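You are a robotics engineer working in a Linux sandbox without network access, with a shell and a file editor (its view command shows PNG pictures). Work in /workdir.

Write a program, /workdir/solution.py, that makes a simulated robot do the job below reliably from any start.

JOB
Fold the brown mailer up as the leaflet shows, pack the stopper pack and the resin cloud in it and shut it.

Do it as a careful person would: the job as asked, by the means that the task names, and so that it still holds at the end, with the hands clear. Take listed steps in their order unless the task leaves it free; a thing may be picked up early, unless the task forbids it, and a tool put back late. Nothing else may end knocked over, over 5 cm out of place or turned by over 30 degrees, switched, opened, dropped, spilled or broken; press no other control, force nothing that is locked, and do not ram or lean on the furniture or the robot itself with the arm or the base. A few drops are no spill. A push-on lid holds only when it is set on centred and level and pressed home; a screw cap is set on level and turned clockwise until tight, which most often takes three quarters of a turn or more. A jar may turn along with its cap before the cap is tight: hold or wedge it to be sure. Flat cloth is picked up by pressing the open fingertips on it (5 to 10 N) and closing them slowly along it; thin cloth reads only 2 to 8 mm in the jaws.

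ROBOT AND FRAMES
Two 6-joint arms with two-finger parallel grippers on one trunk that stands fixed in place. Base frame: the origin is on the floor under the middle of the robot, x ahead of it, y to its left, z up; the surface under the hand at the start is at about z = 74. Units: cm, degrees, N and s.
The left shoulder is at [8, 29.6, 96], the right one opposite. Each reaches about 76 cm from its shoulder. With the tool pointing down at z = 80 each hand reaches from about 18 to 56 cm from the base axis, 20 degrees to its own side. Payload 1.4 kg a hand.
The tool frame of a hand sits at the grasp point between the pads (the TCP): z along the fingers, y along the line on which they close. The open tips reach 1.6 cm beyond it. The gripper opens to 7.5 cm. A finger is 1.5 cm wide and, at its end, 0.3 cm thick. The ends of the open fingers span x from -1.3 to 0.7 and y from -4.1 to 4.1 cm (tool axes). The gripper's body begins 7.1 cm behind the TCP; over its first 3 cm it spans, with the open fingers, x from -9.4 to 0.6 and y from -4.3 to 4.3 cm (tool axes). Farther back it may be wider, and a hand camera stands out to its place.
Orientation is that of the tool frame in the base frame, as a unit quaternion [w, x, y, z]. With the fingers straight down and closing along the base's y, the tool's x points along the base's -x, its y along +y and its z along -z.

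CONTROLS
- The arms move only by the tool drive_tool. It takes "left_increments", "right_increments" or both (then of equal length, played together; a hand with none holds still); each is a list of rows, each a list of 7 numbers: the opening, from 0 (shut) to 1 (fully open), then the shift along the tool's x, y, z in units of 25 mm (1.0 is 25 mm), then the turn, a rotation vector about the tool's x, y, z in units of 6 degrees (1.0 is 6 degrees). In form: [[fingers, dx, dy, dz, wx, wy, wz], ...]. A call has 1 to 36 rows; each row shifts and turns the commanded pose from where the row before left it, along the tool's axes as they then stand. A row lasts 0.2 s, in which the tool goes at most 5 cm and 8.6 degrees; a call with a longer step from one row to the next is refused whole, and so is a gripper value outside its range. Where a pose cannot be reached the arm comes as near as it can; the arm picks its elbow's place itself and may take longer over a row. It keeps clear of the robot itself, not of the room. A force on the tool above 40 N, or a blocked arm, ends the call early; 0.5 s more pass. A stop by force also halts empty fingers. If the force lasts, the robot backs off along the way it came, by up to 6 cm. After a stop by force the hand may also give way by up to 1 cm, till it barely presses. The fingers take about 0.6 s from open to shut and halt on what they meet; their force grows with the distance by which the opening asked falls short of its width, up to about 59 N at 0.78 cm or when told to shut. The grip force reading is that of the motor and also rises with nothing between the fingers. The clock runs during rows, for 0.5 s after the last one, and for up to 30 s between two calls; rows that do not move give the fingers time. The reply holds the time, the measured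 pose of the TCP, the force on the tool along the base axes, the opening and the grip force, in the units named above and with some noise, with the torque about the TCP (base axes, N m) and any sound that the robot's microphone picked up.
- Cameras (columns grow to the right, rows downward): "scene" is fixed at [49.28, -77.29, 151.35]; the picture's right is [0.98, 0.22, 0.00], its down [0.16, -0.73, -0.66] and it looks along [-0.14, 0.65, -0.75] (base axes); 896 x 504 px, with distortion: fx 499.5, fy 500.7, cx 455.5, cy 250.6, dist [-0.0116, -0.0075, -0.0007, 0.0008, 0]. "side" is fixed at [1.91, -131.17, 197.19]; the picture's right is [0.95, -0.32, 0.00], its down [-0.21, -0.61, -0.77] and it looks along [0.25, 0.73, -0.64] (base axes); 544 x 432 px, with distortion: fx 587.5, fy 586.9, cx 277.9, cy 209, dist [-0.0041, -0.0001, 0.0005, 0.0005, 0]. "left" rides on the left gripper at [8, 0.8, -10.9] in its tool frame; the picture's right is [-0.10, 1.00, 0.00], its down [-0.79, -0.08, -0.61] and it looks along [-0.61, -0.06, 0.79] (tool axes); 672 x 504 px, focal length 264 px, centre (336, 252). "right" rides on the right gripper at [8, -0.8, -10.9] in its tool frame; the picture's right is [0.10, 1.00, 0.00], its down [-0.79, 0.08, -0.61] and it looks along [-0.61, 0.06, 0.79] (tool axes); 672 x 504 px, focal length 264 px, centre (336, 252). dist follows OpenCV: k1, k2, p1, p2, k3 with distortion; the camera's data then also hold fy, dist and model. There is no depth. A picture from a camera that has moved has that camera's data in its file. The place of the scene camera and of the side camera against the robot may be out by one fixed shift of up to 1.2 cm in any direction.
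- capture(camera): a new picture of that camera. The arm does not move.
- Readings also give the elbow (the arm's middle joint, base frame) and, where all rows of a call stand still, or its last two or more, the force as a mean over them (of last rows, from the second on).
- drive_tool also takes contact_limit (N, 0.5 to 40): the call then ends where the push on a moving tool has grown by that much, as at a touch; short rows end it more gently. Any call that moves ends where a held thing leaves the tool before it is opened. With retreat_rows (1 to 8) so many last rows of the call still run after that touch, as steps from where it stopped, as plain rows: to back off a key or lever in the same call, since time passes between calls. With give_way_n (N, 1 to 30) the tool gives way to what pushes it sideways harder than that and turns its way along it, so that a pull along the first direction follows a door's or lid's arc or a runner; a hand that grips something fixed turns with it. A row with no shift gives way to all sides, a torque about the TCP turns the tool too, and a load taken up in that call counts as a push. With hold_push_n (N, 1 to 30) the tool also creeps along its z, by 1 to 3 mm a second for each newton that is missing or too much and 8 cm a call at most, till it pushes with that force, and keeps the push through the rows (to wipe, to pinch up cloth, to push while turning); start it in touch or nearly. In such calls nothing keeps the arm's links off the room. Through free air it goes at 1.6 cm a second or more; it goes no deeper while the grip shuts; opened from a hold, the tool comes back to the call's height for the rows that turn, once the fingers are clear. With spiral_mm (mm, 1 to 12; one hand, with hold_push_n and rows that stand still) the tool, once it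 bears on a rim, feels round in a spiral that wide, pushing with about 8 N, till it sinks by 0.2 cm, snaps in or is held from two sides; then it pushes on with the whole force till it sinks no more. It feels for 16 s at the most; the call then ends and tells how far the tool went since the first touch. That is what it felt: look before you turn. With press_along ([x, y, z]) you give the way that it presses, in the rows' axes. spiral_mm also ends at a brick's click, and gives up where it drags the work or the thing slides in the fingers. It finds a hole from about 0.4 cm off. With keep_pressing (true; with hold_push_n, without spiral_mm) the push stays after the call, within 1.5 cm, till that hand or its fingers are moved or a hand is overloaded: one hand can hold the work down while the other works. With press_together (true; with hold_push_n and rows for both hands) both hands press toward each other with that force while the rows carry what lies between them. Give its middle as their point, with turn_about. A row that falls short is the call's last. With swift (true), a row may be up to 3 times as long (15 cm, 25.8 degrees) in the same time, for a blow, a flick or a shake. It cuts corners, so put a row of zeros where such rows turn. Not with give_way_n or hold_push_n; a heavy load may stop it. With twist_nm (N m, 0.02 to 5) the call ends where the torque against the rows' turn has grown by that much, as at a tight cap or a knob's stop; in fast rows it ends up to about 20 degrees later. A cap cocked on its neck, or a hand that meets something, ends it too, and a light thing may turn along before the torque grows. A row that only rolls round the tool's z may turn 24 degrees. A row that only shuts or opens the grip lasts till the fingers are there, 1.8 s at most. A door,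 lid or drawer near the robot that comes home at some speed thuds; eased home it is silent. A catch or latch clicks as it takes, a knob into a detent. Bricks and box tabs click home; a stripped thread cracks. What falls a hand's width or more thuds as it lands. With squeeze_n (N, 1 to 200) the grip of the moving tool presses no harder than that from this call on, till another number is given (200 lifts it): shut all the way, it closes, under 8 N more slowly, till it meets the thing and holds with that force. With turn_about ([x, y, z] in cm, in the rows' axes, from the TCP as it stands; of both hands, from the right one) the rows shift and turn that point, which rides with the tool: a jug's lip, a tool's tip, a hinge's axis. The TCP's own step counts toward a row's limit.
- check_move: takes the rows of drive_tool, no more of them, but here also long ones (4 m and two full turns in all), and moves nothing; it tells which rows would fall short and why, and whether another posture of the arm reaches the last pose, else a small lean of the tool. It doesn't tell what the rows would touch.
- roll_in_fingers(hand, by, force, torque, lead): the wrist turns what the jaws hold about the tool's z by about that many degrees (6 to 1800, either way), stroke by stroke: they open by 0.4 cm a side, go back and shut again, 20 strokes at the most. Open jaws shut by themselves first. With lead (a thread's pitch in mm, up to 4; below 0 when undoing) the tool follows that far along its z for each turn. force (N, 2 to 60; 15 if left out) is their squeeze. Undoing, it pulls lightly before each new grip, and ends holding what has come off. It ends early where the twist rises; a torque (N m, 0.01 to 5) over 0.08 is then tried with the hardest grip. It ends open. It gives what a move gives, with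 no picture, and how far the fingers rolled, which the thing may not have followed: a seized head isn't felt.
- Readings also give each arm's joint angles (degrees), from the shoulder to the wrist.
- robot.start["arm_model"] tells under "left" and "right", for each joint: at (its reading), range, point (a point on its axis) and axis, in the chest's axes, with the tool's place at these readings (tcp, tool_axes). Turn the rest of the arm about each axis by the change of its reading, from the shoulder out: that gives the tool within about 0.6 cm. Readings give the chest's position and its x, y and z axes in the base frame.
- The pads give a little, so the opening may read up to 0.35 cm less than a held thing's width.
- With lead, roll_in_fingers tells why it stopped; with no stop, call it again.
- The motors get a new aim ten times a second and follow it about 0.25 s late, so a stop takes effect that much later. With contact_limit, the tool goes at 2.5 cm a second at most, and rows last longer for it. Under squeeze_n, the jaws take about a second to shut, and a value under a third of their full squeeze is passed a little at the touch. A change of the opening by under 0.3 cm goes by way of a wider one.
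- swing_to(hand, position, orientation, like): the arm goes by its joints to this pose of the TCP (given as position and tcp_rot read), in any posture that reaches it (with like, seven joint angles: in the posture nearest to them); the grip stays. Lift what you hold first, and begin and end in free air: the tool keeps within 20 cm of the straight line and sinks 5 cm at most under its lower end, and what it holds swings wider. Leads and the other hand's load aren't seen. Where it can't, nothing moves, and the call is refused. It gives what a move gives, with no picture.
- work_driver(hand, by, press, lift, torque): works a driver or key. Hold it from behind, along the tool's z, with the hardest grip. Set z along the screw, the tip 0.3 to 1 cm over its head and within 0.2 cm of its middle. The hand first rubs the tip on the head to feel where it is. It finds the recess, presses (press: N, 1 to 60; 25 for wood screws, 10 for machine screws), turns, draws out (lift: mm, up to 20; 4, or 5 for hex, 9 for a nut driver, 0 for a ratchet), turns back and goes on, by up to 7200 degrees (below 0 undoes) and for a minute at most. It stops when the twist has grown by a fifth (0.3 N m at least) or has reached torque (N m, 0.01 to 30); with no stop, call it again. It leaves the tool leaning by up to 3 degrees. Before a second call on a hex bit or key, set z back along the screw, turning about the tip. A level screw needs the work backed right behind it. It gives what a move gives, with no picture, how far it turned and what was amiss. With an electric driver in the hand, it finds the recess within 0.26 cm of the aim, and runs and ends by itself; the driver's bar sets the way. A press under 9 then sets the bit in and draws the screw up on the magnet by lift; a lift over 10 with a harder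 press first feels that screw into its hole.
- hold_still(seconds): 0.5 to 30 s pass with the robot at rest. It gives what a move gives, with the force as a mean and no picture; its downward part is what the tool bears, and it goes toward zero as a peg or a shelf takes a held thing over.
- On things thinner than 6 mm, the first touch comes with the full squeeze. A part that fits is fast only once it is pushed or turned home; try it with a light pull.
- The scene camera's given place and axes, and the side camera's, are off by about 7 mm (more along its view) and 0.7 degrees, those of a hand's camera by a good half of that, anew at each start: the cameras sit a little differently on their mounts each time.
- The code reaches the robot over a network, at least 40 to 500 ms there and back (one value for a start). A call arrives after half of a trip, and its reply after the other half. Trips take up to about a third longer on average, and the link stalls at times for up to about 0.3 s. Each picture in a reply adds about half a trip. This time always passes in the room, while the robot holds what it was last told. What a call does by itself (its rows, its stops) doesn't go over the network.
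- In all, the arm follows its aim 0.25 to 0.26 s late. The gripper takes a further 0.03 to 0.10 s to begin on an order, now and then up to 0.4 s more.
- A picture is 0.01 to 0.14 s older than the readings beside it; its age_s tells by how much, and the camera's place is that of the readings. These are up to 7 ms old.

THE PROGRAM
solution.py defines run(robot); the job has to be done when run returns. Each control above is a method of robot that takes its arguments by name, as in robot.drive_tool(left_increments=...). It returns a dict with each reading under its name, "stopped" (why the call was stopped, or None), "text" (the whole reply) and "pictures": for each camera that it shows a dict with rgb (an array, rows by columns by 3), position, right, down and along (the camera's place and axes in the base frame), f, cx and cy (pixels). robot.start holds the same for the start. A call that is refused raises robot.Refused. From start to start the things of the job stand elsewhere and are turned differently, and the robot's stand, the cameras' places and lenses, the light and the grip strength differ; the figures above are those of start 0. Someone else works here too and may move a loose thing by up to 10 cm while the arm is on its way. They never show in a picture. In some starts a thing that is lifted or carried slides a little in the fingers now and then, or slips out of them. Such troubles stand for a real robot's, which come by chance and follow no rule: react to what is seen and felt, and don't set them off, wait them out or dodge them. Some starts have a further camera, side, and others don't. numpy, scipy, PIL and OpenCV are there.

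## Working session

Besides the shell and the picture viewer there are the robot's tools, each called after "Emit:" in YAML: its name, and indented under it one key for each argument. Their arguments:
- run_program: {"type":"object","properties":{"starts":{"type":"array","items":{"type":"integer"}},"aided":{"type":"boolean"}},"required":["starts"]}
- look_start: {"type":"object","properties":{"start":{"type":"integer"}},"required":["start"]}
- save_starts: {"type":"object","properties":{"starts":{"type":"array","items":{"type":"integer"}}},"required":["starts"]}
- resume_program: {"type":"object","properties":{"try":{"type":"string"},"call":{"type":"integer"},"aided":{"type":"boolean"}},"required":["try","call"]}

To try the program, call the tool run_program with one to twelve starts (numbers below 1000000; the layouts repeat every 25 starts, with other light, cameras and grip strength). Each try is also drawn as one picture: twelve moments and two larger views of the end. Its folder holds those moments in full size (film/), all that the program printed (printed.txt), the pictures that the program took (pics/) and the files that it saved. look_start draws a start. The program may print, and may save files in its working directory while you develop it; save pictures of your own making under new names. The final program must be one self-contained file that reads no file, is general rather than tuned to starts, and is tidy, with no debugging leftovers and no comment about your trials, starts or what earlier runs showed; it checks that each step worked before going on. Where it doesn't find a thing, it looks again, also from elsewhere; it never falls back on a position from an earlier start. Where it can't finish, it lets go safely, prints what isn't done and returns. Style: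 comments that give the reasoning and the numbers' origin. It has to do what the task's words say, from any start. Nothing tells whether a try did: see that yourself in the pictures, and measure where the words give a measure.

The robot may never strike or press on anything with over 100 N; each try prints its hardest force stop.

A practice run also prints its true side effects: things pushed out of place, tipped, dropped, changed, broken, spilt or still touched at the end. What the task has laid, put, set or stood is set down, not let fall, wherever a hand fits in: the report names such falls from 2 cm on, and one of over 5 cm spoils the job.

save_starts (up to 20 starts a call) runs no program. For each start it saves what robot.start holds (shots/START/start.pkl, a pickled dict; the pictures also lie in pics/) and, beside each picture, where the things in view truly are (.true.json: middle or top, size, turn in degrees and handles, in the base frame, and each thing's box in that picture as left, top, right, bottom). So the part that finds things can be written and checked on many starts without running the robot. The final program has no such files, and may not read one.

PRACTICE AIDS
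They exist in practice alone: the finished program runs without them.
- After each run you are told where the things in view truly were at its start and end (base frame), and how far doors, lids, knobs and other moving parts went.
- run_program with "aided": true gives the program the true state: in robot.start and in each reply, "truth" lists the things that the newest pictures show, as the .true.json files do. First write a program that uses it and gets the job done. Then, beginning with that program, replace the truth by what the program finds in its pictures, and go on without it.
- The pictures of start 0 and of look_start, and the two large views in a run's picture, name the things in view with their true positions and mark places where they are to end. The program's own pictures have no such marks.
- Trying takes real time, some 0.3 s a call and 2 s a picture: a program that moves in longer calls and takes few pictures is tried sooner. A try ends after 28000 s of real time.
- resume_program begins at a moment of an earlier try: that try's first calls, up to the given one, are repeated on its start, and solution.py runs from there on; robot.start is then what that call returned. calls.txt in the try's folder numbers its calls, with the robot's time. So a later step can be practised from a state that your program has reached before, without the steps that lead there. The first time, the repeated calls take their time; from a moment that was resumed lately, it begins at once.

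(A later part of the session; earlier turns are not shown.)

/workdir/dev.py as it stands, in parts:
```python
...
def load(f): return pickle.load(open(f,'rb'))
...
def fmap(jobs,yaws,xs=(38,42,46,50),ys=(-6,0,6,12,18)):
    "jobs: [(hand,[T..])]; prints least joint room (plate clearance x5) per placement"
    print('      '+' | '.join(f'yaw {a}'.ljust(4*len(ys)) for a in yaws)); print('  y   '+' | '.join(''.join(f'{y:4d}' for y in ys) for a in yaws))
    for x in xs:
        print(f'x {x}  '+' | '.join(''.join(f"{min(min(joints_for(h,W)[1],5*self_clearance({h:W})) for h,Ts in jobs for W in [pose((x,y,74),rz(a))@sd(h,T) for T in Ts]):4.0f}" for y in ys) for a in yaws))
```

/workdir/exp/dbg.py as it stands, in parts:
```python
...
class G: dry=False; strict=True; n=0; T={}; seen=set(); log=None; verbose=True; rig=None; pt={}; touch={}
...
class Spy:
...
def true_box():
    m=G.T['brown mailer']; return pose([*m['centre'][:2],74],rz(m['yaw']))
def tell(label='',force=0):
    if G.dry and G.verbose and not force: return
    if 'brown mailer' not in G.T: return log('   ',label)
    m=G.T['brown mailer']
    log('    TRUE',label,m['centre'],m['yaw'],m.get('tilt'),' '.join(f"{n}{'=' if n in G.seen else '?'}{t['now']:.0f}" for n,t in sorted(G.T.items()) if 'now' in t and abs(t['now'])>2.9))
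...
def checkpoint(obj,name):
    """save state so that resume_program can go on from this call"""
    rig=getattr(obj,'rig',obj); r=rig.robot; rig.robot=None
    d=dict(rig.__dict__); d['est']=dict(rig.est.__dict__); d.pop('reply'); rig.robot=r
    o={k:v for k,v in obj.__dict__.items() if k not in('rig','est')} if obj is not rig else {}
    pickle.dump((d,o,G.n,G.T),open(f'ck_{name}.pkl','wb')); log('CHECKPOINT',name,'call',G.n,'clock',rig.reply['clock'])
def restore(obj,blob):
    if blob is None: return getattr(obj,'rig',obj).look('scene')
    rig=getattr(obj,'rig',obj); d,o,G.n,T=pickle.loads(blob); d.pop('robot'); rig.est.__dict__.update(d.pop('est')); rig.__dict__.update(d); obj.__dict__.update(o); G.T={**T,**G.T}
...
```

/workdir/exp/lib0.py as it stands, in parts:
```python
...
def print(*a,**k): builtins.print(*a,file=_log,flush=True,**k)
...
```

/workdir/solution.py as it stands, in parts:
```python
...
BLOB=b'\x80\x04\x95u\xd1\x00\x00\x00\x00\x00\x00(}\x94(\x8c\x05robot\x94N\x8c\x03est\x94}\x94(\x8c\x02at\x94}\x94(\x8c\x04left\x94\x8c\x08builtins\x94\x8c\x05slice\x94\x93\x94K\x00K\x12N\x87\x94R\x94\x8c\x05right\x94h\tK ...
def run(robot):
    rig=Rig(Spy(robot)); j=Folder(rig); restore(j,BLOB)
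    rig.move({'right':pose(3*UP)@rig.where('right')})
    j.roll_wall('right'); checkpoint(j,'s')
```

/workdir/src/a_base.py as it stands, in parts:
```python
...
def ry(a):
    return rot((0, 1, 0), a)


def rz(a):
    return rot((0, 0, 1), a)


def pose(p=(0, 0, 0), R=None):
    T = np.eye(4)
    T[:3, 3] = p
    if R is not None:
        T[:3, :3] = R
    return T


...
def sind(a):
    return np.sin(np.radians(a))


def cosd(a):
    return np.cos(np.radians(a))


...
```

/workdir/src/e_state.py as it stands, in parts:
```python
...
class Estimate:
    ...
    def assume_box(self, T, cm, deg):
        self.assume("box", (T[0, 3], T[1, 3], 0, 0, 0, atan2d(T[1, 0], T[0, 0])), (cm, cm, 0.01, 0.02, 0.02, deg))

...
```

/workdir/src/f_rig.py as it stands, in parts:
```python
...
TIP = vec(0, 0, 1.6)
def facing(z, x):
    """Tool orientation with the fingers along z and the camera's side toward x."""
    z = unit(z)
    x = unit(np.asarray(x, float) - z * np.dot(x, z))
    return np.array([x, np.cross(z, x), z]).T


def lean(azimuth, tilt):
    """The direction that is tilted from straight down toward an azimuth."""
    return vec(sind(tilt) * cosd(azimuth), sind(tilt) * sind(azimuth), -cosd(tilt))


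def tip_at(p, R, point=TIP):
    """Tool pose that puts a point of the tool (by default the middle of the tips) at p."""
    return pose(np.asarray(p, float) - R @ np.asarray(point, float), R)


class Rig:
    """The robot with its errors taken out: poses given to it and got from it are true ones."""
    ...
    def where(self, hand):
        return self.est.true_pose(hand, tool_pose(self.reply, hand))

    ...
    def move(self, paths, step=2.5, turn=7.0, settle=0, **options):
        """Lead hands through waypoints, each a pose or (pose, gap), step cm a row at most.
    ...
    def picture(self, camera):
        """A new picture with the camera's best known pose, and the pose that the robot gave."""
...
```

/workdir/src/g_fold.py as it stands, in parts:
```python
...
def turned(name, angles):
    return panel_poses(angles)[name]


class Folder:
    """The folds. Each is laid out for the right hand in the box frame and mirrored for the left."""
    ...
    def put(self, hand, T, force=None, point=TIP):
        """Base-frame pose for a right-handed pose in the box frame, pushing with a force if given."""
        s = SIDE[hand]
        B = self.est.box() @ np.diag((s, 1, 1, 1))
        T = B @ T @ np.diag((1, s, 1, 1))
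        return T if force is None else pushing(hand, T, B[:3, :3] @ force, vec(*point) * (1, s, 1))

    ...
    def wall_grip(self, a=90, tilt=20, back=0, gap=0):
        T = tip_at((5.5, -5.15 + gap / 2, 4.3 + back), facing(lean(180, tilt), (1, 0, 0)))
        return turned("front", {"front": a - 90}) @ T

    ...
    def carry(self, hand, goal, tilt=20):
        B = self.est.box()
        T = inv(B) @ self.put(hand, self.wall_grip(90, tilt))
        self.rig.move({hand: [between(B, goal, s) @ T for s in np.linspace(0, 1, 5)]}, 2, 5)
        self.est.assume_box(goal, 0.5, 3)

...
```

View /workdir/start0/pics/000_scene.png

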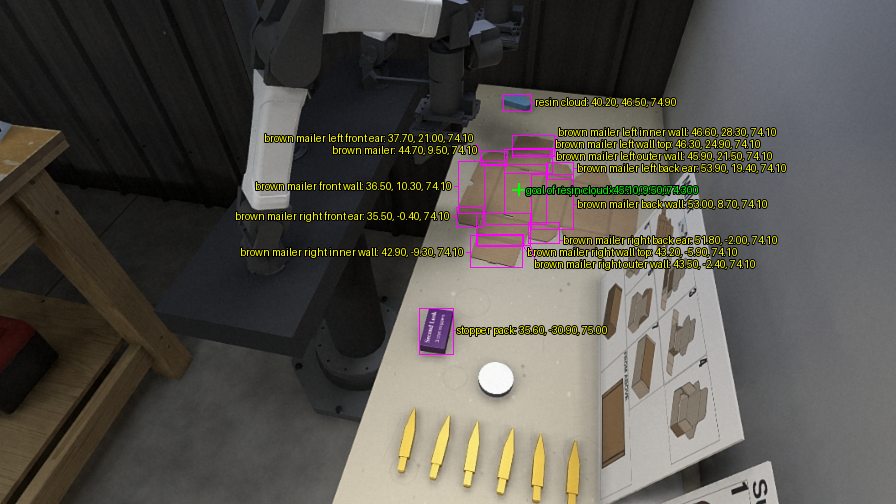

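```bash
cd /workdir && R=runs/038_start15; ./mont v/a.jpg 2 672 $R/p219_right.jpg $R/p223_right.jpg $R/p227_right.jpg $R/p230_right.jpg; cat show | head -40
```

```text
#!/usr/bin/env python3
# show az,el[,scale,u,v,z] call[.share] ... : frames of the local model
import sys,pickle,numpy as np,cv2
from scipy.spatial import ConvexHull
geo,fr,O=pickle.load(open('/workdir/v/frames.pkl','rb'))
ims=[];W,H=330,260
hull={i:ConvexHull(V).simplices for i,_,V in geo}
c,s=np.cos(np.radians(O['yaw'])),np.sin(np.radians(O['yaw'])); RB=np.array([[c,-s,0],[s,c,0],[0,0,1]])
for a in sys.argv[1:]:
    if ',' in a:
        p=list(map(float,a.split(','))); az,el,k,*ctr=p+[0,0,8,0,0,8][len(p):]; az,el=np.radians([az,el])
        d=np.array([np.cos(el)*np.cos(az),np.cos(el)*np.sin(az),-np.sin(el)]); r=np.array([np.sin(az),-np.cos(az),0]); C=np.array([r,np.cross(d,r),d]); continue
    n=int(float(a)); F=[x for x in fr if x[0]==n]; _,xp,xm=F[int((float(a)-n)*len(F)) if '.' in a else -1]
    im=np.full((H,W,3),235,np.uint8); Z=np.full((H,W),1e9); ID=np.zeros((H,W),np.uint8); yy,xx=np.mgrid[:H,:W]
    for i,name,V in geo:
        P=(((V@xm[i].reshape(3,3).T+xp[i])-(O['x'],O['y'],74))@RB-ctr)@C.T*k+(W/2,H/2,0)
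        col=np.array({'L':(200,120,90),'R':(90,170,90)}.get(name[0],(170,60,130) if name in('pack','cloud') else (70,130,230) if 'ear' in name or 'wing' in name else (120,170,210)))
        for t in hull[i]:
            T=P[t]; nn=np.cross(T[1]-T[0],T[2]-T[0]); nn/=np.linalg.norm(nn)+1e-12
            if abs(nn[2])<.03: continue
            m=np.zeros((H,W),np.uint8); cv2.fillConvexPoly(m,(T[:,:2]*16).astype(np.int32),1,8,4); m=m>0
            z=np.clip(T[0,2]-(nn[0]*(xx[m]-T[0,0])+nn[1]*(yy[m]-T[0,1]))/nn[2],T[:,2].min(),T[:,2].max()); b=z<Z[m]; m[m]=b; Z[m]=z[b]; ID[m]=i+1
            im[m]=col*(.5+.5*abs(nn@(.3,.5,.81)))
    im[(ID!=np.roll(ID,1,0))|(ID!=np.roll(ID,1,1))]//=2
    cv2.putText(im,a,(4,14),0,.45,(0,0,0)); im[:,0]=im[0]=0; ims.append(im)
n=min(len(ims),3); ims+=[ims[0]*0]*(-len(ims)%n)
cv2.imwrite('/workdir/v/a.png',np.vstack([np.hstack(ims[i:i+n]) for i in range(0,len(ims),n)]))
```

View /workdir/v/a.jpg

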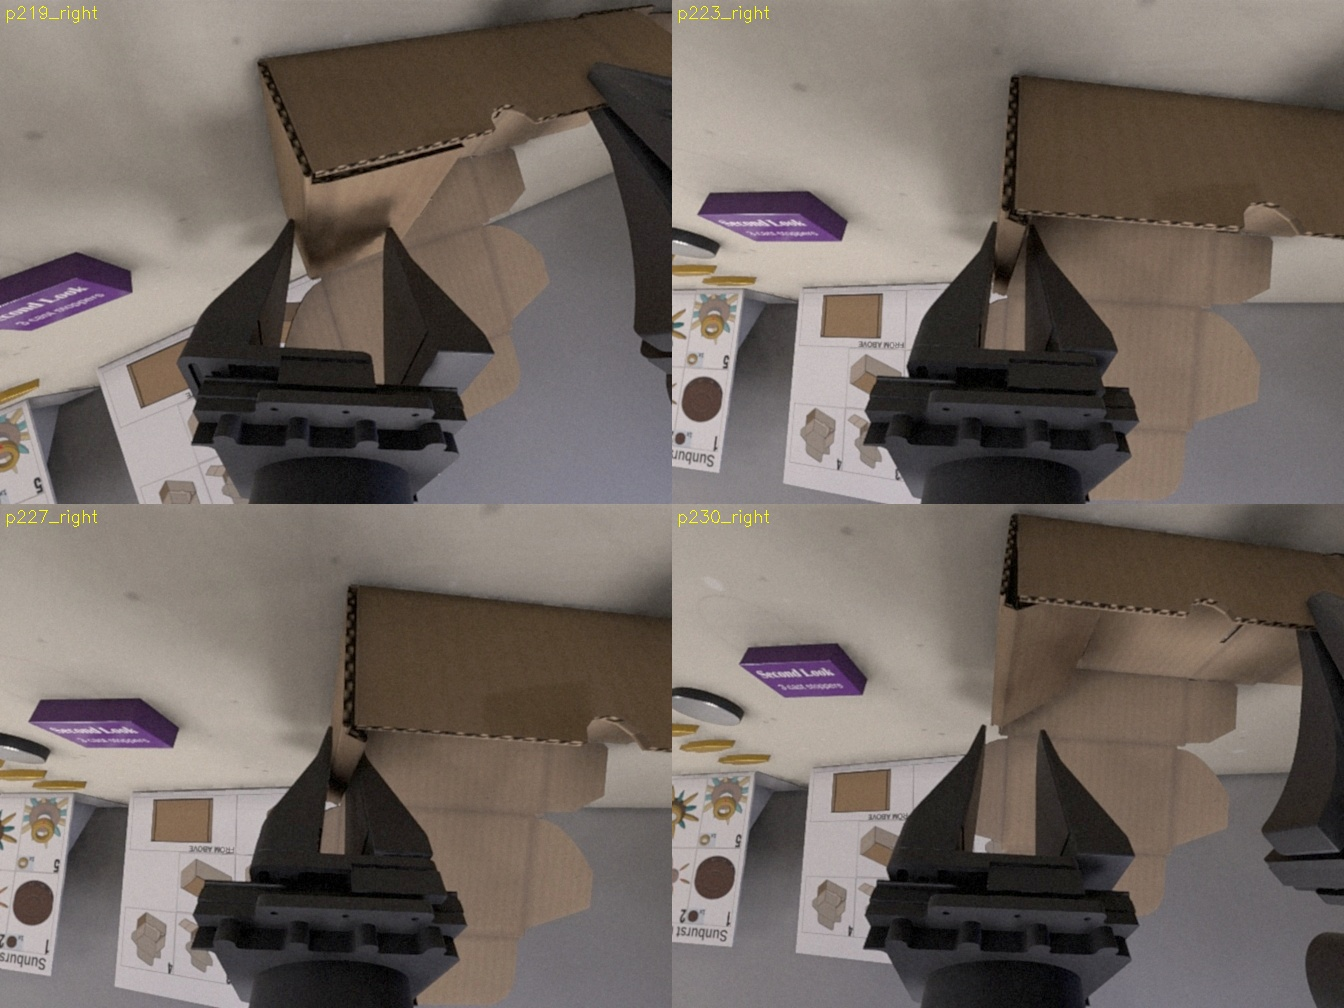

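```bash
cd /workdir && python3 -c "
import json
for t in json.load(open('shots/15/pics/000_scene.true.json'))[:5]: print(t)
" 2>&1 | cut -c1-420; ls shots/15/pics
cat > exp/e1.py <<'E'
def run(robot):
    rig=Rig(Spy(robot)); j=Folder(rig); restore(j,BLOB); h='right'
    upright = facing(lean(90, 28), (0, -1, 0))
    def at(u,z,gap,tilt=0,v=0):
        point = TIP + (0, -gap / 2 * np.sign(upright[0, 1]), 0); G.pt[h]=point
        return j.put(h, tip_at((u,v,z), ry(tilt) @ upright, point)), gap
    rig.move({h:[at(4.5,7,5),at(4.8,3.2,4.7)]},1); tell()
    rig.move({h:[at(6,2.4,3.5),at(7,1.8,2.3)]},.6); rig.picture(h); tell()
    rig.move({h:[at(7.6,1.2,1.6),at(7.9,.6,1.2)]},.4); rig.picture(h); tell()
    rig.move({h:[at(8.1,.6,1.0,-5)]},.4); rig.picture(h); tell()
    rig.move({h:(None,0)},settle=3,squeeze_n=200); rig.picture(h); tell()
    rig.move({h:[(None,3),at(7,9,3)]},1); rig.picture(h); tell()
E
./mk exp/e1.py runs/038_start15/ck_s.pkl; ./dry
```

```text
Traceback (most recent call last):
  File "<string>", line 3, in <module>
    for t in json.load(open('shots/15/pics/000_scene.true.json'))[:5]: print(t)
             ~~~~~~~~~~~~~~~~~~~~~~~~~~~~~~~~~~~~~~~~~~~~~~~~~~~~^^^^
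KeyError: slice(None, 5, None)
000_left.json
000_left.png
000_left.true.json
000_right.json
000_right.png
000_right.true.json
000_scene.json
000_scene.png
000_scene.true.json
000_side.json
000_side.png
000_side.true.json
!! close 234 0.9
!! close 235 0.9
!! close 236 0.9
dry ok 9 s 236 calls
```

Emit:
resume_program:
  try: "038_start15"
  call: 230
  aided: true

```text
start 15: the program ran to its end; ended at 362 s after 6 calls; force stops 0; side effects: mailer front is still touched; mailer right side is still touched; mailer right inner is still touched; picture: runs/039_start15/film.png
truly, at the start (base frame, cm): brown mailer middle [39.1, 11.0, 74.2], turned -71.0 degrees; stopper pack middle [43.8, -23.3, 75.0], turned 85.0 degrees; brown mailer inside top [39.4, 11.1, 74.3], turned -71.0 degrees; resin cloud middle [51.0, 46.2, 74.9], turned 49.0 degrees; brown mailer right front ear middle [34.9, -1.8, 74.2], turned to -0.0 degrees (shut 90.0, open 0.0); brown mailer right wall top middle [44.1, -3.6, 74.2], turned to -0.0 degrees (shut 90.0, open 0.0); brown mailer right inner wall middle [45.2, -6.9, 74.2], turned to -0.0 degrees (shut 90.0, open 0.0); brown mailer right outer wall middle [43.0, -0.4, 74.2], turned to 0.0 degrees (shut 90.0, open 0.0); brown mailer left front ear middle [27.8, 18.5, 74.2], turned to -0.0 degrees (shut 90.0, open 0.0); brown mailer front wall middle [31.2, 8.3, 74.2], turned to -0.0 degrees (shut 90.0, open 0.0); brown mailer left outer wall middle [35.1, 22.3, 74.2], turned to 0.0 degrees (shut 90.0, open 0.0); brown mailer left wall top middle [34.0, 25.6, 74.2], turned to -0.0 degrees (shut 90.0, open 0.0); brown mailer left inner wall middle [32.9, 28.8, 74.2], turned to -0.0 degrees (shut 90.0, open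 0.0); brown mailer right back ear middle [50.3, 3.5, 74.2], turned to -0.0 degrees (shut 90.0, open 0.0); brown mailer left back ear middle [43.3, 23.8, 74.2], turned to -0.0 degrees (shut 90.0, open 0.0); brown mailer back wall middle [46.9, 13.7, 74.2], turned to -0.0 degrees (shut 90.0, open 0.0)
truly, at the end (base frame, cm): brown mailer middle [43.6, 5.8, 74.2], turned -105.0 degrees; stopper pack middle [44.0, -21.2, 75.0], turned 84.0 degrees; brown mailer inside top [44.0, 5.7, 74.3], turned -105.0 degrees; resin cloud middle [51.0, 46.2, 74.9], turned 49.0 degrees; brown mailer right outer wall middle [41.3, -2.7, 77.3], turned to 90.1 degrees (shut 90.0, open 0.0); brown mailer right inner wall middle [41.5, -1.9, 77.7], turned to 116.7 degrees (shut 90.0, open 0.0); brown mailer right front ear middle [38.6, -1.6, 77.2], turned to 89.6 degrees (shut 90.0, open 0.0); brown mailer right wall top middle [41.4, -2.4, 80.6], turned to 59.9 degrees (shut 90.0, open 0.0); brown mailer right back ear middle [45.6, -3.5, 77.8], turned to 89.8 degrees (shut 90.0, open 0.0); brown mailer left front ear middle [41.3, 17.6, 77.2], turned to -1.0 degrees (shut 90.0, open 0.0); brown mailer front wall middle [38.6, 7.2, 77.3], turned to 89.7 degrees (shut 90.0, open 0.0); brown mailer left outer wall middle [46.7, 17.4, 74.2], turned to 0.6 degrees (shut 90.0, open 0.0); brown mailer back wall middle [49.8, 4.2, 77.0], turned to 66.0 degrees (shut 90.0, open 0.0); brown mailer left wall top middle [47.6, 20.8, 74.2], turned to 1.2 degrees (shut 90.0, open 0.0); brown mailer right lid wing middle [49.6, -5.8, 84.9], turned to 29.8 degrees (shut 90.0, open 0.0); brown mailer left back ear middle [52.5, 14.6, 76.9], turned to 1.7 degrees (shut 90.0, open 0.0)
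truly, parts that move: brown mailer right front ear turns from 90 (shut) to 0 (open) degrees: -0 at the start, -0 to 90 on the way, 89.6 at the end; brown mailer right wall top turns from 90 (shut) to 0 (open) degrees: -0 at the start, -0 to 90.6 on the way, 59.9 at the end; brown mailer right inner wall turns from 90 (shut) to 0 (open) degrees: -0 at the start, -0 to 116.7 on the way, 116.7 at the end; brown mailer right outer wall turns from 90 (shut) to 0 (open) degrees: 0 at the start, 0 to 90.4 on the way, 90.1 at the end; brown mailer left front ear turns from 90 (shut) to 0 (open) degrees: -0 at the start, -1 to -0 on the way, -1 at the end; brown mailer front wall turns from 90 (shut) to 0 (open) degrees: -0 at the start, -0 to 89.7 on the way, 89.7 at the end; brown mailer left outer wall turns from 90 (shut) to 0 (open) degrees: 0 at the start, 0 to 2.7 on the way, 0.6 at the end; brown mailer left wall top turns from 90 (shut) to 0 (open) degrees: -0 at the start, -0 to 1.3 on the way, 1.2 at the end
```

```bash
cd /workdir && ./lg
```

```text
231 r [4.75 0.18 3.56] e [-0.05 0.18 0.36] F [1 0 3] g 4.7 | [43.4, 5.6, 74.2] -106.0 0 back=67 backER=88 front=90 frontER=89 innerR=66 outerR=87 topR=69 wingR=30
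232 r [6.69 0.39 2.17] e [-0.31 0.39 0.37] F [1 -1 3] g 2.33 | [43.5, 5.7, 74.2] -105.0 0 back=66 backER=89 front=90 frontER=89 innerR=93 outerR=89 topR=69 wingR=30
234 r [7.76 0.49 1.33] e [-0.14 0.49 0.73] F [1 -2 11] g 1.24 | [43.5, 5.8, 74.2] -105.0 0 back=66 backER=90 front=90 frontER=90 innerR=109 outerR=90 topR=67 wingR=30
!! close 236 0.9
236 r [7.65 0.6 1.3 ] e [-0.45 0.6 0.7 ] F [0 1 0] g 1.28
236 >> stopped in row 1 (right hand): the held thing left the tool; the commanded pose is now the measured one
```

```bash
cd /workdir && python3 -c "
import json
d=json.load(open('shots/15/pics/000_scene.true.json')); print(d.keys())
for t in list(d.values())[-1][:4]: print(t)
" 2>&1 | cut -c1-420
cat > exp/e1.py <<'E'
def run(robot):
    rig=Rig(Spy(robot)); j=Folder(rig); restore(j,BLOB); h='right'; G.strict=False
    upright = facing(lean(90, 28), (0, -1, 0))
    def lid(b,l=0,back=0,t=45):
        T=tip_at((5+back*sind(t),18.5+back*cosd(t),.15),facing((-sind(t),-cosd(t),0),(1,0,0)))
        return j.put('left',turned('lid',{'back':b,'lid':l})@T)
    def at(u,z,gap,tilt=0,v=0):
        point = TIP + (0, -gap / 2 * np.sign(upright[0, 1]), 0); G.pt[h]=point
        return j.put(h, tip_at((u,v,z), ry(tilt) @ upright, point)), gap
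    rig.move({'left':[(None,3.5),j.put('left',j.wall_grip(90,33,7)),(lid(67,0,10),5)]},2); rig.picture('left')
    rig.move({'left':[lid(67),(None,0)]},1.5); rig.picture('left'); tell()
    rig.move({'left':[lid(75),lid(82),lid(90)]},1); rig.picture('scene'); tell()
    checkpoint(j,'l')
    rig.move({h:[at(4.5,7,5),at(4.8,3.2,4.7)]},1); tell()
    rig.move({h:[at(6,2.4,3.5),at(7,1.8,2.3)]},.6); rig.picture(h); tell()
    rig.move({h:[at(7.6,1.7,1.6),at(7.9,1.6,1.2)]},.4); rig.picture(h); tell()
    rig.move({h:(None,0)},settle=3,squeeze_n=200); rig.picture(h); tell()
    rig.move({h:[(None,3),at(7,9,3)]},1); rig.picture(h); rig.picture('scene'); tell()
    checkpoint(j,'s')
E
./mk exp/e1.py runs/038_start15/ck_s.pkl; ./dry
```

```text
dict_keys(['time_s', 'things'])
{'name': 'brown mailer', 'centre': [39.1, 11.0, 74.2], 'size': [17.6, 10.3, 0.3], 'yaw': -71.0, 'tilt': 0, 'foot_top_z': [74.0, 74.3], 'box': [291, 214, 419, 285]}
{'name': 'stopper pack', 'centre': [43.8, -23.3, 75.0], 'size': [8.0, 4.5, 2.0], 'yaw': 85.0, 'tilt': 0, 'foot_top_z': [74.0, 76.0], 'box': [487, 328, 553, 391]}
{'name': 'brown mailer inside', 'top': [39.4, 11.1, 74.3], 'size': [13.2, 7.6], 'yaw': -71.0}
{'name': 'resin cloud', 'centre': [51.0, 46.2, 74.9], 'size': [8.2, 4.8, 1.8], 'yaw': 49.0, 'tilt': 0, 'foot_top_z': [74.0, 75.8], 'box': [310, 126, 334, 152]}
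!! unreachable 231 left -90.1 [ -8.  74. -76. 122. -42. 100.]
!! unreachable 232 left -85.2 [ -9.  75. -76. 121. -43.  99.]
!! unreachable 233 left -49.9 [-14.  78. -76. 111. -45.  93.]
dry ok 16 s 238 calls
```

```bash
cd /workdir && cat > t.py <<'E'
from dev import *
def lid(b,l=0,back=0,t=45,u=5.5,v=16.5,x=(1,0,0)):
    T=tip_at((u+back*sind(t),v+back*cosd(t),.15),facing((-sind(t),-cosd(t),0),(cosd(t),-sind(t),0)))
    return turned('lid',{'back':b,'lid':l})@T
for t in (55,70,85):
    print('t',t); fmap([('left',[lid(67,t=t),lid(67,0,8,t),lid(90,t=t)])],(-105,-90,-75),xs=(38,42,46),ys=(-6,0,6,12))
E
python3 t.py
```

```text
t 55
      yaw -105         | yaw -90          | yaw -75         
  y     -6   0   6  12 |   -6   0   6  12 |   -6   0   6  12
x 38   -45 -41 -40 -41 |    6  -5 -21 -33 |   31  30  19   3
x 42   -68 -65 -63 -65 |  -16 -18 -25 -32 |   31  27  12  -4
x 46   -92 -88 -87 -89 |  -40 -41 -45 -52 |   18  13  -1 -20
t 70
      yaw -105         | yaw -90          | yaw -75         
  y     -6   0   6  12 |   -6   0   6  12 |   -6   0   6  12
x 38   -32 -35 -43 -49 |   16   7 -16 -42 |   21  17  17   3
x 42   -56 -57 -59 -63 |   11 -16 -30 -40 |   20  17  17  -1
x 46   -81 -81 -83 -87 |  -14 -24 -35 -46 |   20  17  16 -10
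t 85
      yaw -105         | yaw -90          | yaw -75         
  y     -6   0   6  12 |   -6   0   6  12 |   -6   0   6  12
x 38   -44 -57 -62 -64 |    4  -1 -37 -55 |   10   7   3 -18
x 42   -56 -57 -62 -64 |    4 -14 -52 -60 |   15   7   3 -21
x 46   -81 -80 -82 -86 |    4 -25 -51 -59 |   15   8   3 -28
```

```bash
cd /workdir && cat > exp/e1.py <<'E'
def run(robot):
    rig=Rig(Spy(robot)); j=Folder(rig); restore(j,BLOB); h='right'; G.strict=False
    upright = facing(lean(90, 28), (0, -1, 0))
    def ear(a,out=0,bent=5):
        T = tip_at((10.9 + out, 8.8 + 0.4 * out, 0.15), facing((-cosd(33), -sind(33), 0), (0, -1, 0)))
        return j.put('left', turned("back_earR", {"back": a, "back_earR": bent}) @ T)
    def at(u,z,gap,tilt=0,v=0):
        point = TIP + (0, -gap / 2 * np.sign(upright[0, 1]), 0); G.pt[h]=point
        return j.put(h, tip_at((u,v,z), ry(tilt) @ upright, point)), gap
    rig.move({h:pose((-3,-5,5))@rig.where(h)})
    j.carry('left',pose((42,3,74),rz(-88)),33)
    rig.move({'left':[(None,3.5),j.put('left',j.wall_grip(90,33,7)),(ear(67,6,20),5)]},2); rig.picture('left')
    rig.move({'left':[ear(67),(None,0)]},1.5); rig.picture('left'); tell()
    checkpoint(j,'l')
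    rig.move({h:[at(4.5,9,5),at(4.8,3.2,4.7)]},1); tell()
    for b in (78,84,90):
        rig.move({'left':[ear(b)]},1); tell()
        rig.move({h:[at(6,2.4,3.5),at(7,1.8,2.3)]},.6); tell()
        rig.move({h:[at(7.6,1.7,1.6),at(7.9,1.6,1.2)]},.4); tell()
        rig.move({h:(None,0)},settle=3,squeeze_n=200); rig.picture(h); tell()
        rig.move({h:[at(6,2.4,3.5)]},1); tell()
    rig.move({h:[at(7,9,3)]},1); rig.picture(h); rig.picture('scene'); tell()
    checkpoint(j,'s')
E
./mk exp/e1.py runs/038_start15/ck_s.pkl; ./dry
```

```text
dry ok 28 s 251 calls
```

Emit:
resume_program:
  try: "038_start15"
  call: 230
  aided: true

```text
start 15: the program ran to its end; ended at 393 s after 28 calls; force stops 2, the hardest at 46 N; side effects: mailer left back ear is still touched; picture: runs/040_start15/film.png
truly, at the start (base frame, cm): brown mailer middle [39.1, 11.0, 74.2], turned -71.0 degrees; stopper pack middle [43.8, -23.3, 75.0], turned 85.0 degrees; brown mailer inside top [39.4, 11.1, 74.3], turned -71.0 degrees; resin cloud middle [51.0, 46.2, 74.9], turned 49.0 degrees; brown mailer right front ear middle [34.9, -1.8, 74.2], turned to -0.0 degrees (shut 90.0, open 0.0); brown mailer right wall top middle [44.1, -3.6, 74.2], turned to -0.0 degrees (shut 90.0, open 0.0); brown mailer right inner wall middle [45.2, -6.9, 74.2], turned to -0.0 degrees (shut 90.0, open 0.0); brown mailer right outer wall middle [43.0, -0.4, 74.2], turned to 0.0 degrees (shut 90.0, open 0.0); brown mailer left front ear middle [27.8, 18.5, 74.2], turned to -0.0 degrees (shut 90.0, open 0.0); brown mailer front wall middle [31.2, 8.3, 74.2], turned to -0.0 degrees (shut 90.0, open 0.0); brown mailer left outer wall middle [35.1, 22.3, 74.2], turned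 to 0.0 degrees (shut 90.0, open 0.0); brown mailer left wall top middle [34.0, 25.6, 74.2], turned to -0.0 degrees (shut 90.0, open 0.0); brown mailer left inner wall middle [32.9, 28.8, 74.2], turned to -0.0 degrees (shut 90.0, open 0.0); brown mailer right back ear middle [50.3, 3.5, 74.2], turned to -0.0 degrees (shut 90.0, open 0.0); brown mailer left back ear middle [43.3, 23.8, 74.2], turned to -0.0 degrees (shut 90.0, open 0.0); brown mailer back wall middle [46.9, 13.7, 74.2], turned to -0.0 degrees (shut 90.0, open 0.0)
truly, at the end (base frame, cm): brown mailer middle [42.0, 2.6, 74.2], turned -82.0 degrees; stopper pack middle [44.0, -21.2, 75.0], turned 84.0 degrees; brown mailer inside top [42.4, 2.7, 74.3], turned -82.0 degrees; resin cloud middle [51.0, 46.2, 74.9], turned 49.0 degrees; brown mailer left back ear middle [45.7, 14.0, 77.2], turned to -0.0 degrees (shut 90.0, open 0.0); brown mailer right wall top middle [43.3, -5.9, 80.5], turned to 76.5 degrees (shut 90.0, open 0.0); brown mailer left lid wing middle [46.3, 13.3, 85.4], turned to 1.4 degrees (shut 90.0, open 0.0); brown mailer left outer wall middle [40.3, 14.5, 74.2], turned to 0.5 degrees (shut 90.0, open 0.0); brown mailer right lid wing middle [48.4, -6.4, 85.5], turned to 22.9 degrees (shut 90.0, open 0.0); brown mailer right inner wall middle [43.2, -5.0, 77.6], turned to 94.0 degrees (shut 90.0, open 0.0); brown mailer right front ear middle [40.1, -6.3, 77.4], turned to 89.3 degrees (shut 90.0, open 0.0); brown mailer right outer wall middle [43.3, -6.2, 77.3], turned to 89.1 degrees (shut 90.0, open 0.0); brown mailer left wall top middle [39.8, 17.9, 74.2], turned to 1.1 degrees (shut 90.0, open 0.0); brown mailer right back ear middle [46.3, -5.4, 77.3], turned to 89.3 degrees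 (shut 90.0, open 0.0); brown mailer left inner wall middle [39.3, 21.3, 74.3], turned to -0.0 degrees (shut 90.0, open 0.0); brown mailer left front ear middle [35.0, 12.4, 77.1], turned to -0.9 degrees (shut 90.0, open 0.0)
truly, parts that move: brown mailer right front ear turns from 90 (shut) to 0 (open) degrees: -0 at the start, -0 to 89.8 on the way, 89.3 at the end; brown mailer right wall top turns from 90 (shut) to 0 (open) degrees: -0 at the start, -0 to 84.3 on the way, 76.5 at the end; brown mailer right inner wall turns from 90 (shut) to 0 (open) degrees: -0 at the start, -0 to 121 on the way, 94 at the end; brown mailer right outer wall turns from 90 (shut) to 0 (open) degrees: 0 at the start, 0 to 90.4 on the way, 89.1 at the end; brown mailer left front ear turns from 90 (shut) to 0 (open) degrees: -0 at the start, -1 to -0 on the way, -0.9 at the end; brown mailer front wall turns from 90 (shut) to 0 (open) degrees: -0 at the start, -0 to 89.5 on the way, 84 at the end; brown mailer left outer wall turns from 90 (shut) to 0 (open) degrees: 0 at the start, 0 to 0.7 on the way, 0.5 at the end; brown mailer left wall top turns from 90 (shut) to 0 (open) degrees: -0 at the start, -0 to 1.2 on the way, 1.1 at the end
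```

```bash
cd /workdir && ./lg
```

```text
231 r [13.7 -0.66 14.55] e [0.07 0.25 0.11] F [-5 3 0] g 3.0
232 l [-0.86 -7.13 4.31] e [-0.32 0.38 0.01] F [-1 5 2] g 0.25
233 l [-16.57 4.85 6.72] e [-0.17 -0.02 -0.12] F [1 -6 3] g 4.96
235 l [-10.96 6.31 3.52] e [-0.07 -0.07 -0.08] F [0 -3 0] g 0.21 | [41.9, 2.6, 74.2] -86.0 0 back=67 backEL=3 backER?88 front?88 frontER=89 innerR=56 outerR=86 topR=70 wingR=30
CHECKPOINT l call 236 clock 364.0
237 r [5.7 0.24 5.84] e [0.9 0.24 2.64] F [1 -4 13] g 4.85
237 >> stopped in row 13 (right hand): the force on the tool passed its limit at 46 N (the readings are from after the stop); the commanded pose is now the measured one | [41.9, 2.6, 74.2] -86.0 0 back?67 backER=84 front=85 frontE
238 l [-11.22 4.97 3.72] e [-0.33 -0.74 -0.04] F [-4 7 -1] g 0.21 | [41.5, 2.6, 74.2] -83.0 0 back?67 backER=86 front=85 frontER=88 innerR=62 outerR=80 topR=51 wingR=30
239 r [7.28 0.42 5.64] e [0.28 0.42 3.84] F [2 -4 8] g 5.27
239 >> stopped in row 5 (right hand): the force on the tool passed its limit at 46 N (the readings are from after the stop); the commanded pose is now the measured one | [41.5, 2.6, 74.2] -83.0 0 back?67 backER=90 front=85 frontER
240 r [7.99 0.43 2.15] e [0.1 0.43 0.55] F [3 -4 22] g 1.15 | [41.6, 2.6, 74.2] -84.0 0 back?67 backER=90 front=85 frontER=90 innerR=116 outerR=90 topR=61 wingR=30
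241 r [7.93 0.49 2.05] e [0.03 0.49 0.45] F [5 -6 16] g 0.84 | [41.8, 2.7, 74.2] -85.0 0 back?67 backEL=3 backER=90 front=85 frontER=90 innerR=121 outerR=90 topR=59 wingR=30
243 r [5.73 -0.03 2.07] e [-0.27 -0.03 -0.33] F [2 -2 0] g 3.51 | [41.7, 2.6, 74.2] -84.0 0 back=76 backER=89 front=85 frontER=89 innerR=92 outerR=89 topR=61 wingR?30
244 l [-11.17 4.42 3.74] e [-0.28 -0.9 -0.06] F [-1 6 -4] g 0.21 | [41.4, 2.5, 74.3] -83.0 1 back=79 backER=89 front=85 frontER=89 innerR=83 outerR=88 topR=70 wingR?30
245 r [6.96 -0.22 1.52] e [-0.04 -0.22 -0.28] F [-1 0 4] g 2.12 | [41.4, 2.7, 74.2] -84.0 0 back=80 backER=89 front=84 frontER=89 innerR=92 outerR=89 topR=76 wingR?30
246 r [7.93 -0.2 1.42] e [0.03 -0.2 -0.18] F [1 -2 2] g 1.2
246 >> stopped in row 2 (right hand): the held thing left the tool; the commanded pose is now the measured one | [41.5, 2.7, 74.2] -84.0 0 back=80 backER=90 front=84 frontER=90 innerR=108 outerR=90 topR=70 wingR?30
247 r [7.97 -0.29 1.44] e [0.04 -0.08 0.02] F [-2 1 3] g 0.86 | [41.5, 2.8, 74.1] -84.0 0 back=81 backER=90 front=84 frontER=90 innerR=111 outerR=90 topR=69 wingR?30
249 r [5.94 -0.12 2.21] e [-0.06 -0.12 -0.19] F [0 1 -2] g 3.49 | [41.6, 2.7, 74.2] -84.0 0 back=81 backER=90 front=84 frontER=90 innerR=87 outerR=90 topR=69 wingR?30
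250 l [-11.27 4.07 3.7 ] e [-0.37 -0.87 -0.1 ] F [-1 5 -2] g 0.21 | [41.7, 2.5, 74.2] -82.0 1 back=86 backER=89 front=84 frontER=89 innerR=80 outerR=88 topR=74 wingR?30
251 r [7.12 -0.07 1.93] e [0.13 -0.07 0.13] F [-1 0 2] g 2.31 | [41.7, 2.6, 74.2] -82.0 0 back?86 backER=89 front=84 frontER=89 innerR=81 outerR=89 topR=84 wingR=25
252 r [8.03 0.05 1.79] e [0.13 0.05 0.19] F [-1 0 5] g 1.28 | [41.7, 2.6, 74.2] -82.0 0 back?86 backER=90 front=84 frontER=90 innerR=108 outerR=90 topR=69 wingR=25
253 r [8.02 -0.05 1.78] e [0.12 -0.05 0.18] F [0 -1 5] g 0.88 | [41.9, 2.8, 74.1] -83.0 0 back?86 backER=90 front=84 frontER=90 innerR=112 outerR=90 topR=68 wingR=25
255 r [6.09 -0.09 2.26] e [0.09 -0.09 -0.14] F [2 0 0] g 3.46 | [42.1, 2.6, 74.2] -82.0 0 back?86 backER=89 front=84 frontER=89 innerR=95 outerR=89 topR=76 wingR=23
256 r [7.05 0. 8.86] e [0.05 0. -0.14] F [-3 3 -1] g 2.96 | [42.0, 2.6, 74.2] -82.0 0 back?86 backER=89 front?84 frontER=89 innerR=94 outerR=89 topR=76 wingR=23
CHECKPOINT s call 258 clock 392.2
```

```bash
cd /workdir && cat > exp/e1.py <<'E'
def run(robot):
    rig=Rig(Spy(robot)); j=Folder(rig); restore(j,BLOB); h='right'; G.strict=False
    rig.est.assume_box(true_box(),.1,1)
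    upright = facing(lean(90, 28), (0, -1, 0))
    def at(u,z,gap,tilt=0,v=0):
        point = TIP + (0, -gap / 2 * np.sign(upright[0, 1]), 0); G.pt[h]=point
        return j.put(h, tip_at((u,v,z), ry(tilt) @ upright, point)), gap
    rig.move({h:[at(6.5,9,3.5),at(6.5,2.8,3.5)]},1); tell()
    rig.move({h:[at(8.0,2.8,1.6,-6)]},.5); tell()
    rig.move({h:(None,0)},settle=4,squeeze_n=6); tell()
    for z in (2.2,1.6,1.0):
        rig.move({h:[at(8.1,z,1.3,-6)[0]]},.3); tell()
    rig.move({h:(None,0)},settle=4,squeeze_n=20); tell()
    rig.move({h:[at(8.1,.3,1.3,-6)[0]]},.3); tell()
    rig.move({h:[(None,3),at(7,9,3)]},1,squeeze_n=200); rig.picture(h); tell()
    rig.move({h:[at(4,6,7.5,-25)]},1); rig.picture(h); tell()
    checkpoint(j,'s')
E
./mk exp/e1.py runs/040_start15/ck_s.pkl; ./dry
```

```text
dry ok 14 s 268 calls
```

Emit:
resume_program:
  try: "040_start15"
  call: 258
  aided: true

```text
start 15: the program ran to its end; ended at 410 s after 12 calls; force stops 2, the hardest at 46 N; side effects: mailer left back ear is still touched; picture: runs/041_start15/film.png
truly, at the start (base frame, cm): brown mailer middle [39.1, 11.0, 74.2], turned -71.0 degrees; stopper pack middle [43.8, -23.3, 75.0], turned 85.0 degrees; brown mailer inside top [39.4, 11.1, 74.3], turned -71.0 degrees; resin cloud middle [51.0, 46.2, 74.9], turned 49.0 degrees; brown mailer right front ear middle [34.9, -1.8, 74.2], turned to -0.0 degrees (shut 90.0, open 0.0); brown mailer right wall top middle [44.1, -3.6, 74.2], turned to -0.0 degrees (shut 90.0, open 0.0); brown mailer right inner wall middle [45.2, -6.9, 74.2], turned to -0.0 degrees (shut 90.0, open 0.0); brown mailer right outer wall middle [43.0, -0.4, 74.2], turned to 0.0 degrees (shut 90.0, open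 0.0); brown mailer left front ear middle [27.8, 18.5, 74.2], turned to -0.0 degrees (shut 90.0, open 0.0); brown mailer front wall middle [31.2, 8.3, 74.2], turned to -0.0 degrees (shut 90.0, open 0.0); brown mailer left outer wall middle [35.1, 22.3, 74.2], turned to 0.0 degrees (shut 90.0, open 0.0); brown mailer left wall top middle [34.0, 25.6, 74.2], turned to -0.0 degrees (shut 90.0, open 0.0); brown mailer left inner wall middle [32.9, 28.8, 74.2], turned to -0.0 degrees (shut 90.0, open 0.0); brown mailer right back ear middle [50.3, 3.5, 74.2], turned to -0.0 degrees (shut 90.0, open 0.0); brown mailer left back ear middle [43.3, 23.8, 74.2], turned to -0.0 degrees (shut 90.0, open 0.0); brown mailer back wall middle [46.9, 13.7, 74.2], turned to -0.0 degrees (shut 90.0, open 0.0)
truly, at the end (base frame, cm): brown mailer middle [42.3, 2.5, 74.2], turned -80.0 degrees; stopper pack middle [44.0, -21.2, 75.0], turned 84.0 degrees; brown mailer inside top [42.7, 2.6, 74.3], turned -80.0 degrees; resin cloud middle [51.0, 46.2, 74.9], turned 49.0 degrees; brown mailer left back ear middle [45.7, 14.1, 77.2], turned to -1.5 degrees (shut 90.0, open 0.0); brown mailer right wall top middle [43.8, -5.9, 80.5], turned to 81.6 degrees (shut 90.0, open 0.0); brown mailer right inner wall middle [43.7, -5.5, 77.5], turned to 97.7 degrees (shut 90.0, open 0.0); brown mailer right front ear middle [40.6, -6.4, 77.4], turned to 89.4 degrees (shut 90.0, open 0.0); brown mailer right outer wall middle [43.8, -6.2, 77.3], turned to 89.6 degrees (shut 90.0, open 0.0); brown mailer left lid wing middle [46.3, 13.4, 85.4], turned to 1.2 degrees (shut 90.0, open 0.0); brown mailer left outer wall middle [40.2, 14.4, 74.2], turned to 0.5 degrees (shut 90.0, open 0.0); brown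 mailer right lid wing middle [49.0, -6.3, 85.5], turned to 22.1 degrees (shut 90.0, open 0.0); brown mailer right back ear middle [46.8, -5.3, 77.3], turned to 89.4 degrees (shut 90.0, open 0.0); brown mailer left wall top middle [39.6, 17.8, 74.2], turned to 1.1 degrees (shut 90.0, open 0.0); brown mailer left inner wall middle [39.0, 21.1, 74.3], turned to -0.0 degrees (shut 90.0, open 0.0); brown mailer front wall middle [36.9, 1.6, 77.3], turned to 83.8 degrees (shut 90.0, open 0.0)
truly, parts that move: brown mailer right front ear turns from 90 (shut) to 0 (open) degrees: -0 at the start, -0 to 90.7 on the way, 89.4 at the end; brown mailer right wall top turns from 90 (shut) to 0 (open) degrees: -0 at the start, -0 to 84.3 on the way, 81.6 at the end; brown mailer right inner wall turns from 90 (shut) to 0 (open) degrees: -0 at the start, -0 to 121 on the way, 97.7 at the end; brown mailer right outer wall turns from 90 (shut) to 0 (open) degrees: 0 at the start, 0 to 90.4 on the way, 89.6 at the end; brown mailer left front ear turns from 90 (shut) to 0 (open) degrees: -0 at the start, -1 to -0 on the way, -0.9 at the end; brown mailer front wall turns from 90 (shut) to 0 (open) degrees: -0 at the start, -0 to 89.5 on the way, 83.8 at the end; brown mailer left outer wall turns from 90 (shut) to 0 (open) degrees: 0 at the start, 0 to 0.7 on the way, 0.5 at the end; brown mailer left wall top turns from 90 (shut) to 0 (open) degrees: -0 at the start, -0 to 1.2 on the way, 1.1 at the end
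```

```bash
cd /workdir && ./lg
```

```text
259 r [6.52 0.2 2.99] e [0.02 0.2 0.19] F [0 -1 2] g 3.46 | [42.0, 2.6, 74.2] -81.0 0 back?86 backER=89 front=84 frontER=89 innerR=94 outerR=89 topR=77 wingR=15
260 r [7.43 0.08 2.98] e [-0.57 0.08 0.18] F [3 -5 1] g 1.66 | [42.1, 2.4, 74.3] -81.0 0 back?86 backER=90 front=84 frontER=90 innerR=97 outerR=90 topR=74 wingR=22
261 r [7.43 0.08 2.99] e [-0.57 0.08 0.19] F [1 -2 2] g 1.64 | [42.1, 2.4, 74.3] -81.0 0 back?86 backER=90 front=84 frontER=90 innerR=97 outerR=90 topR=74 wingR=22
262 r [7.66 0.12 2.72] e [-0.44 0.12 0.52] F [1 -3 12] g 1.66 | [42.1, 2.4, 74.2] -80.0 0 back?86 backER=90 front=84 frontER=90 innerR=97 outerR=90 topR=74 wingR=22
263 r [7.66 0.2 2.39] e [-0.44 0.2 0.79] F [2 -4 16] g 1.7 | [42.1, 2.4, 74.2] -80.0 0 back?86 backER=90 front=84 frontER=90 innerR=97 outerR=90 topR=73 wingR=22
264 r [7.73 0.42 1.65] e [-0.37 0.42 0.65] F [0 -1 14] g 1.55 | [42.1, 2.4, 74.2] -80.0 0 back?86 backER=91 front=84 frontER=91 innerR=104 outerR=90 topR=70 wingR=22
265 r [7.87 0.42 1.6 ] e [-0.23 0.42 0.6 ] F [1 -2 12] g 1.07 | [42.1, 2.5, 74.2] -81.0 0 back?86 backER=90 front=84 frontER=90 innerR=106 outerR=90 topR=74 wingR=22
266 r [7.87 0.38 1.39] e [-0.23 0.38 1.09] F [5 -9 24] g 1.07
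266 >> heard: click | [42.1, 2.5, 74.2] -80.0 0 back?86 backER=90 front=84 frontER=90 innerR=99 outerR=90 topR=81 wingR=22
267 r [7.08 -0.06 8.85] e [0.08 -0.06 -0.15] F [0 -1 -3] g 2.98 | [42.3, 2.5, 74.2] -80.0 0 back?86 backER=89 front?84 frontER=89 innerR=98 outerR=90 topR=82 wingR=22
269 r [3.89 -0.1 6.08] e [-0.11 -0.1 0.08] F [4 -6 0] g 7.5 | [42.3, 2.5, 74.2] -80.0 0 back?86 backER=89 front=84 frontER=89 innerR=98 outerR=90 topR=82 wingR=22
CHECKPOINT s call 270 clock 410.2
```

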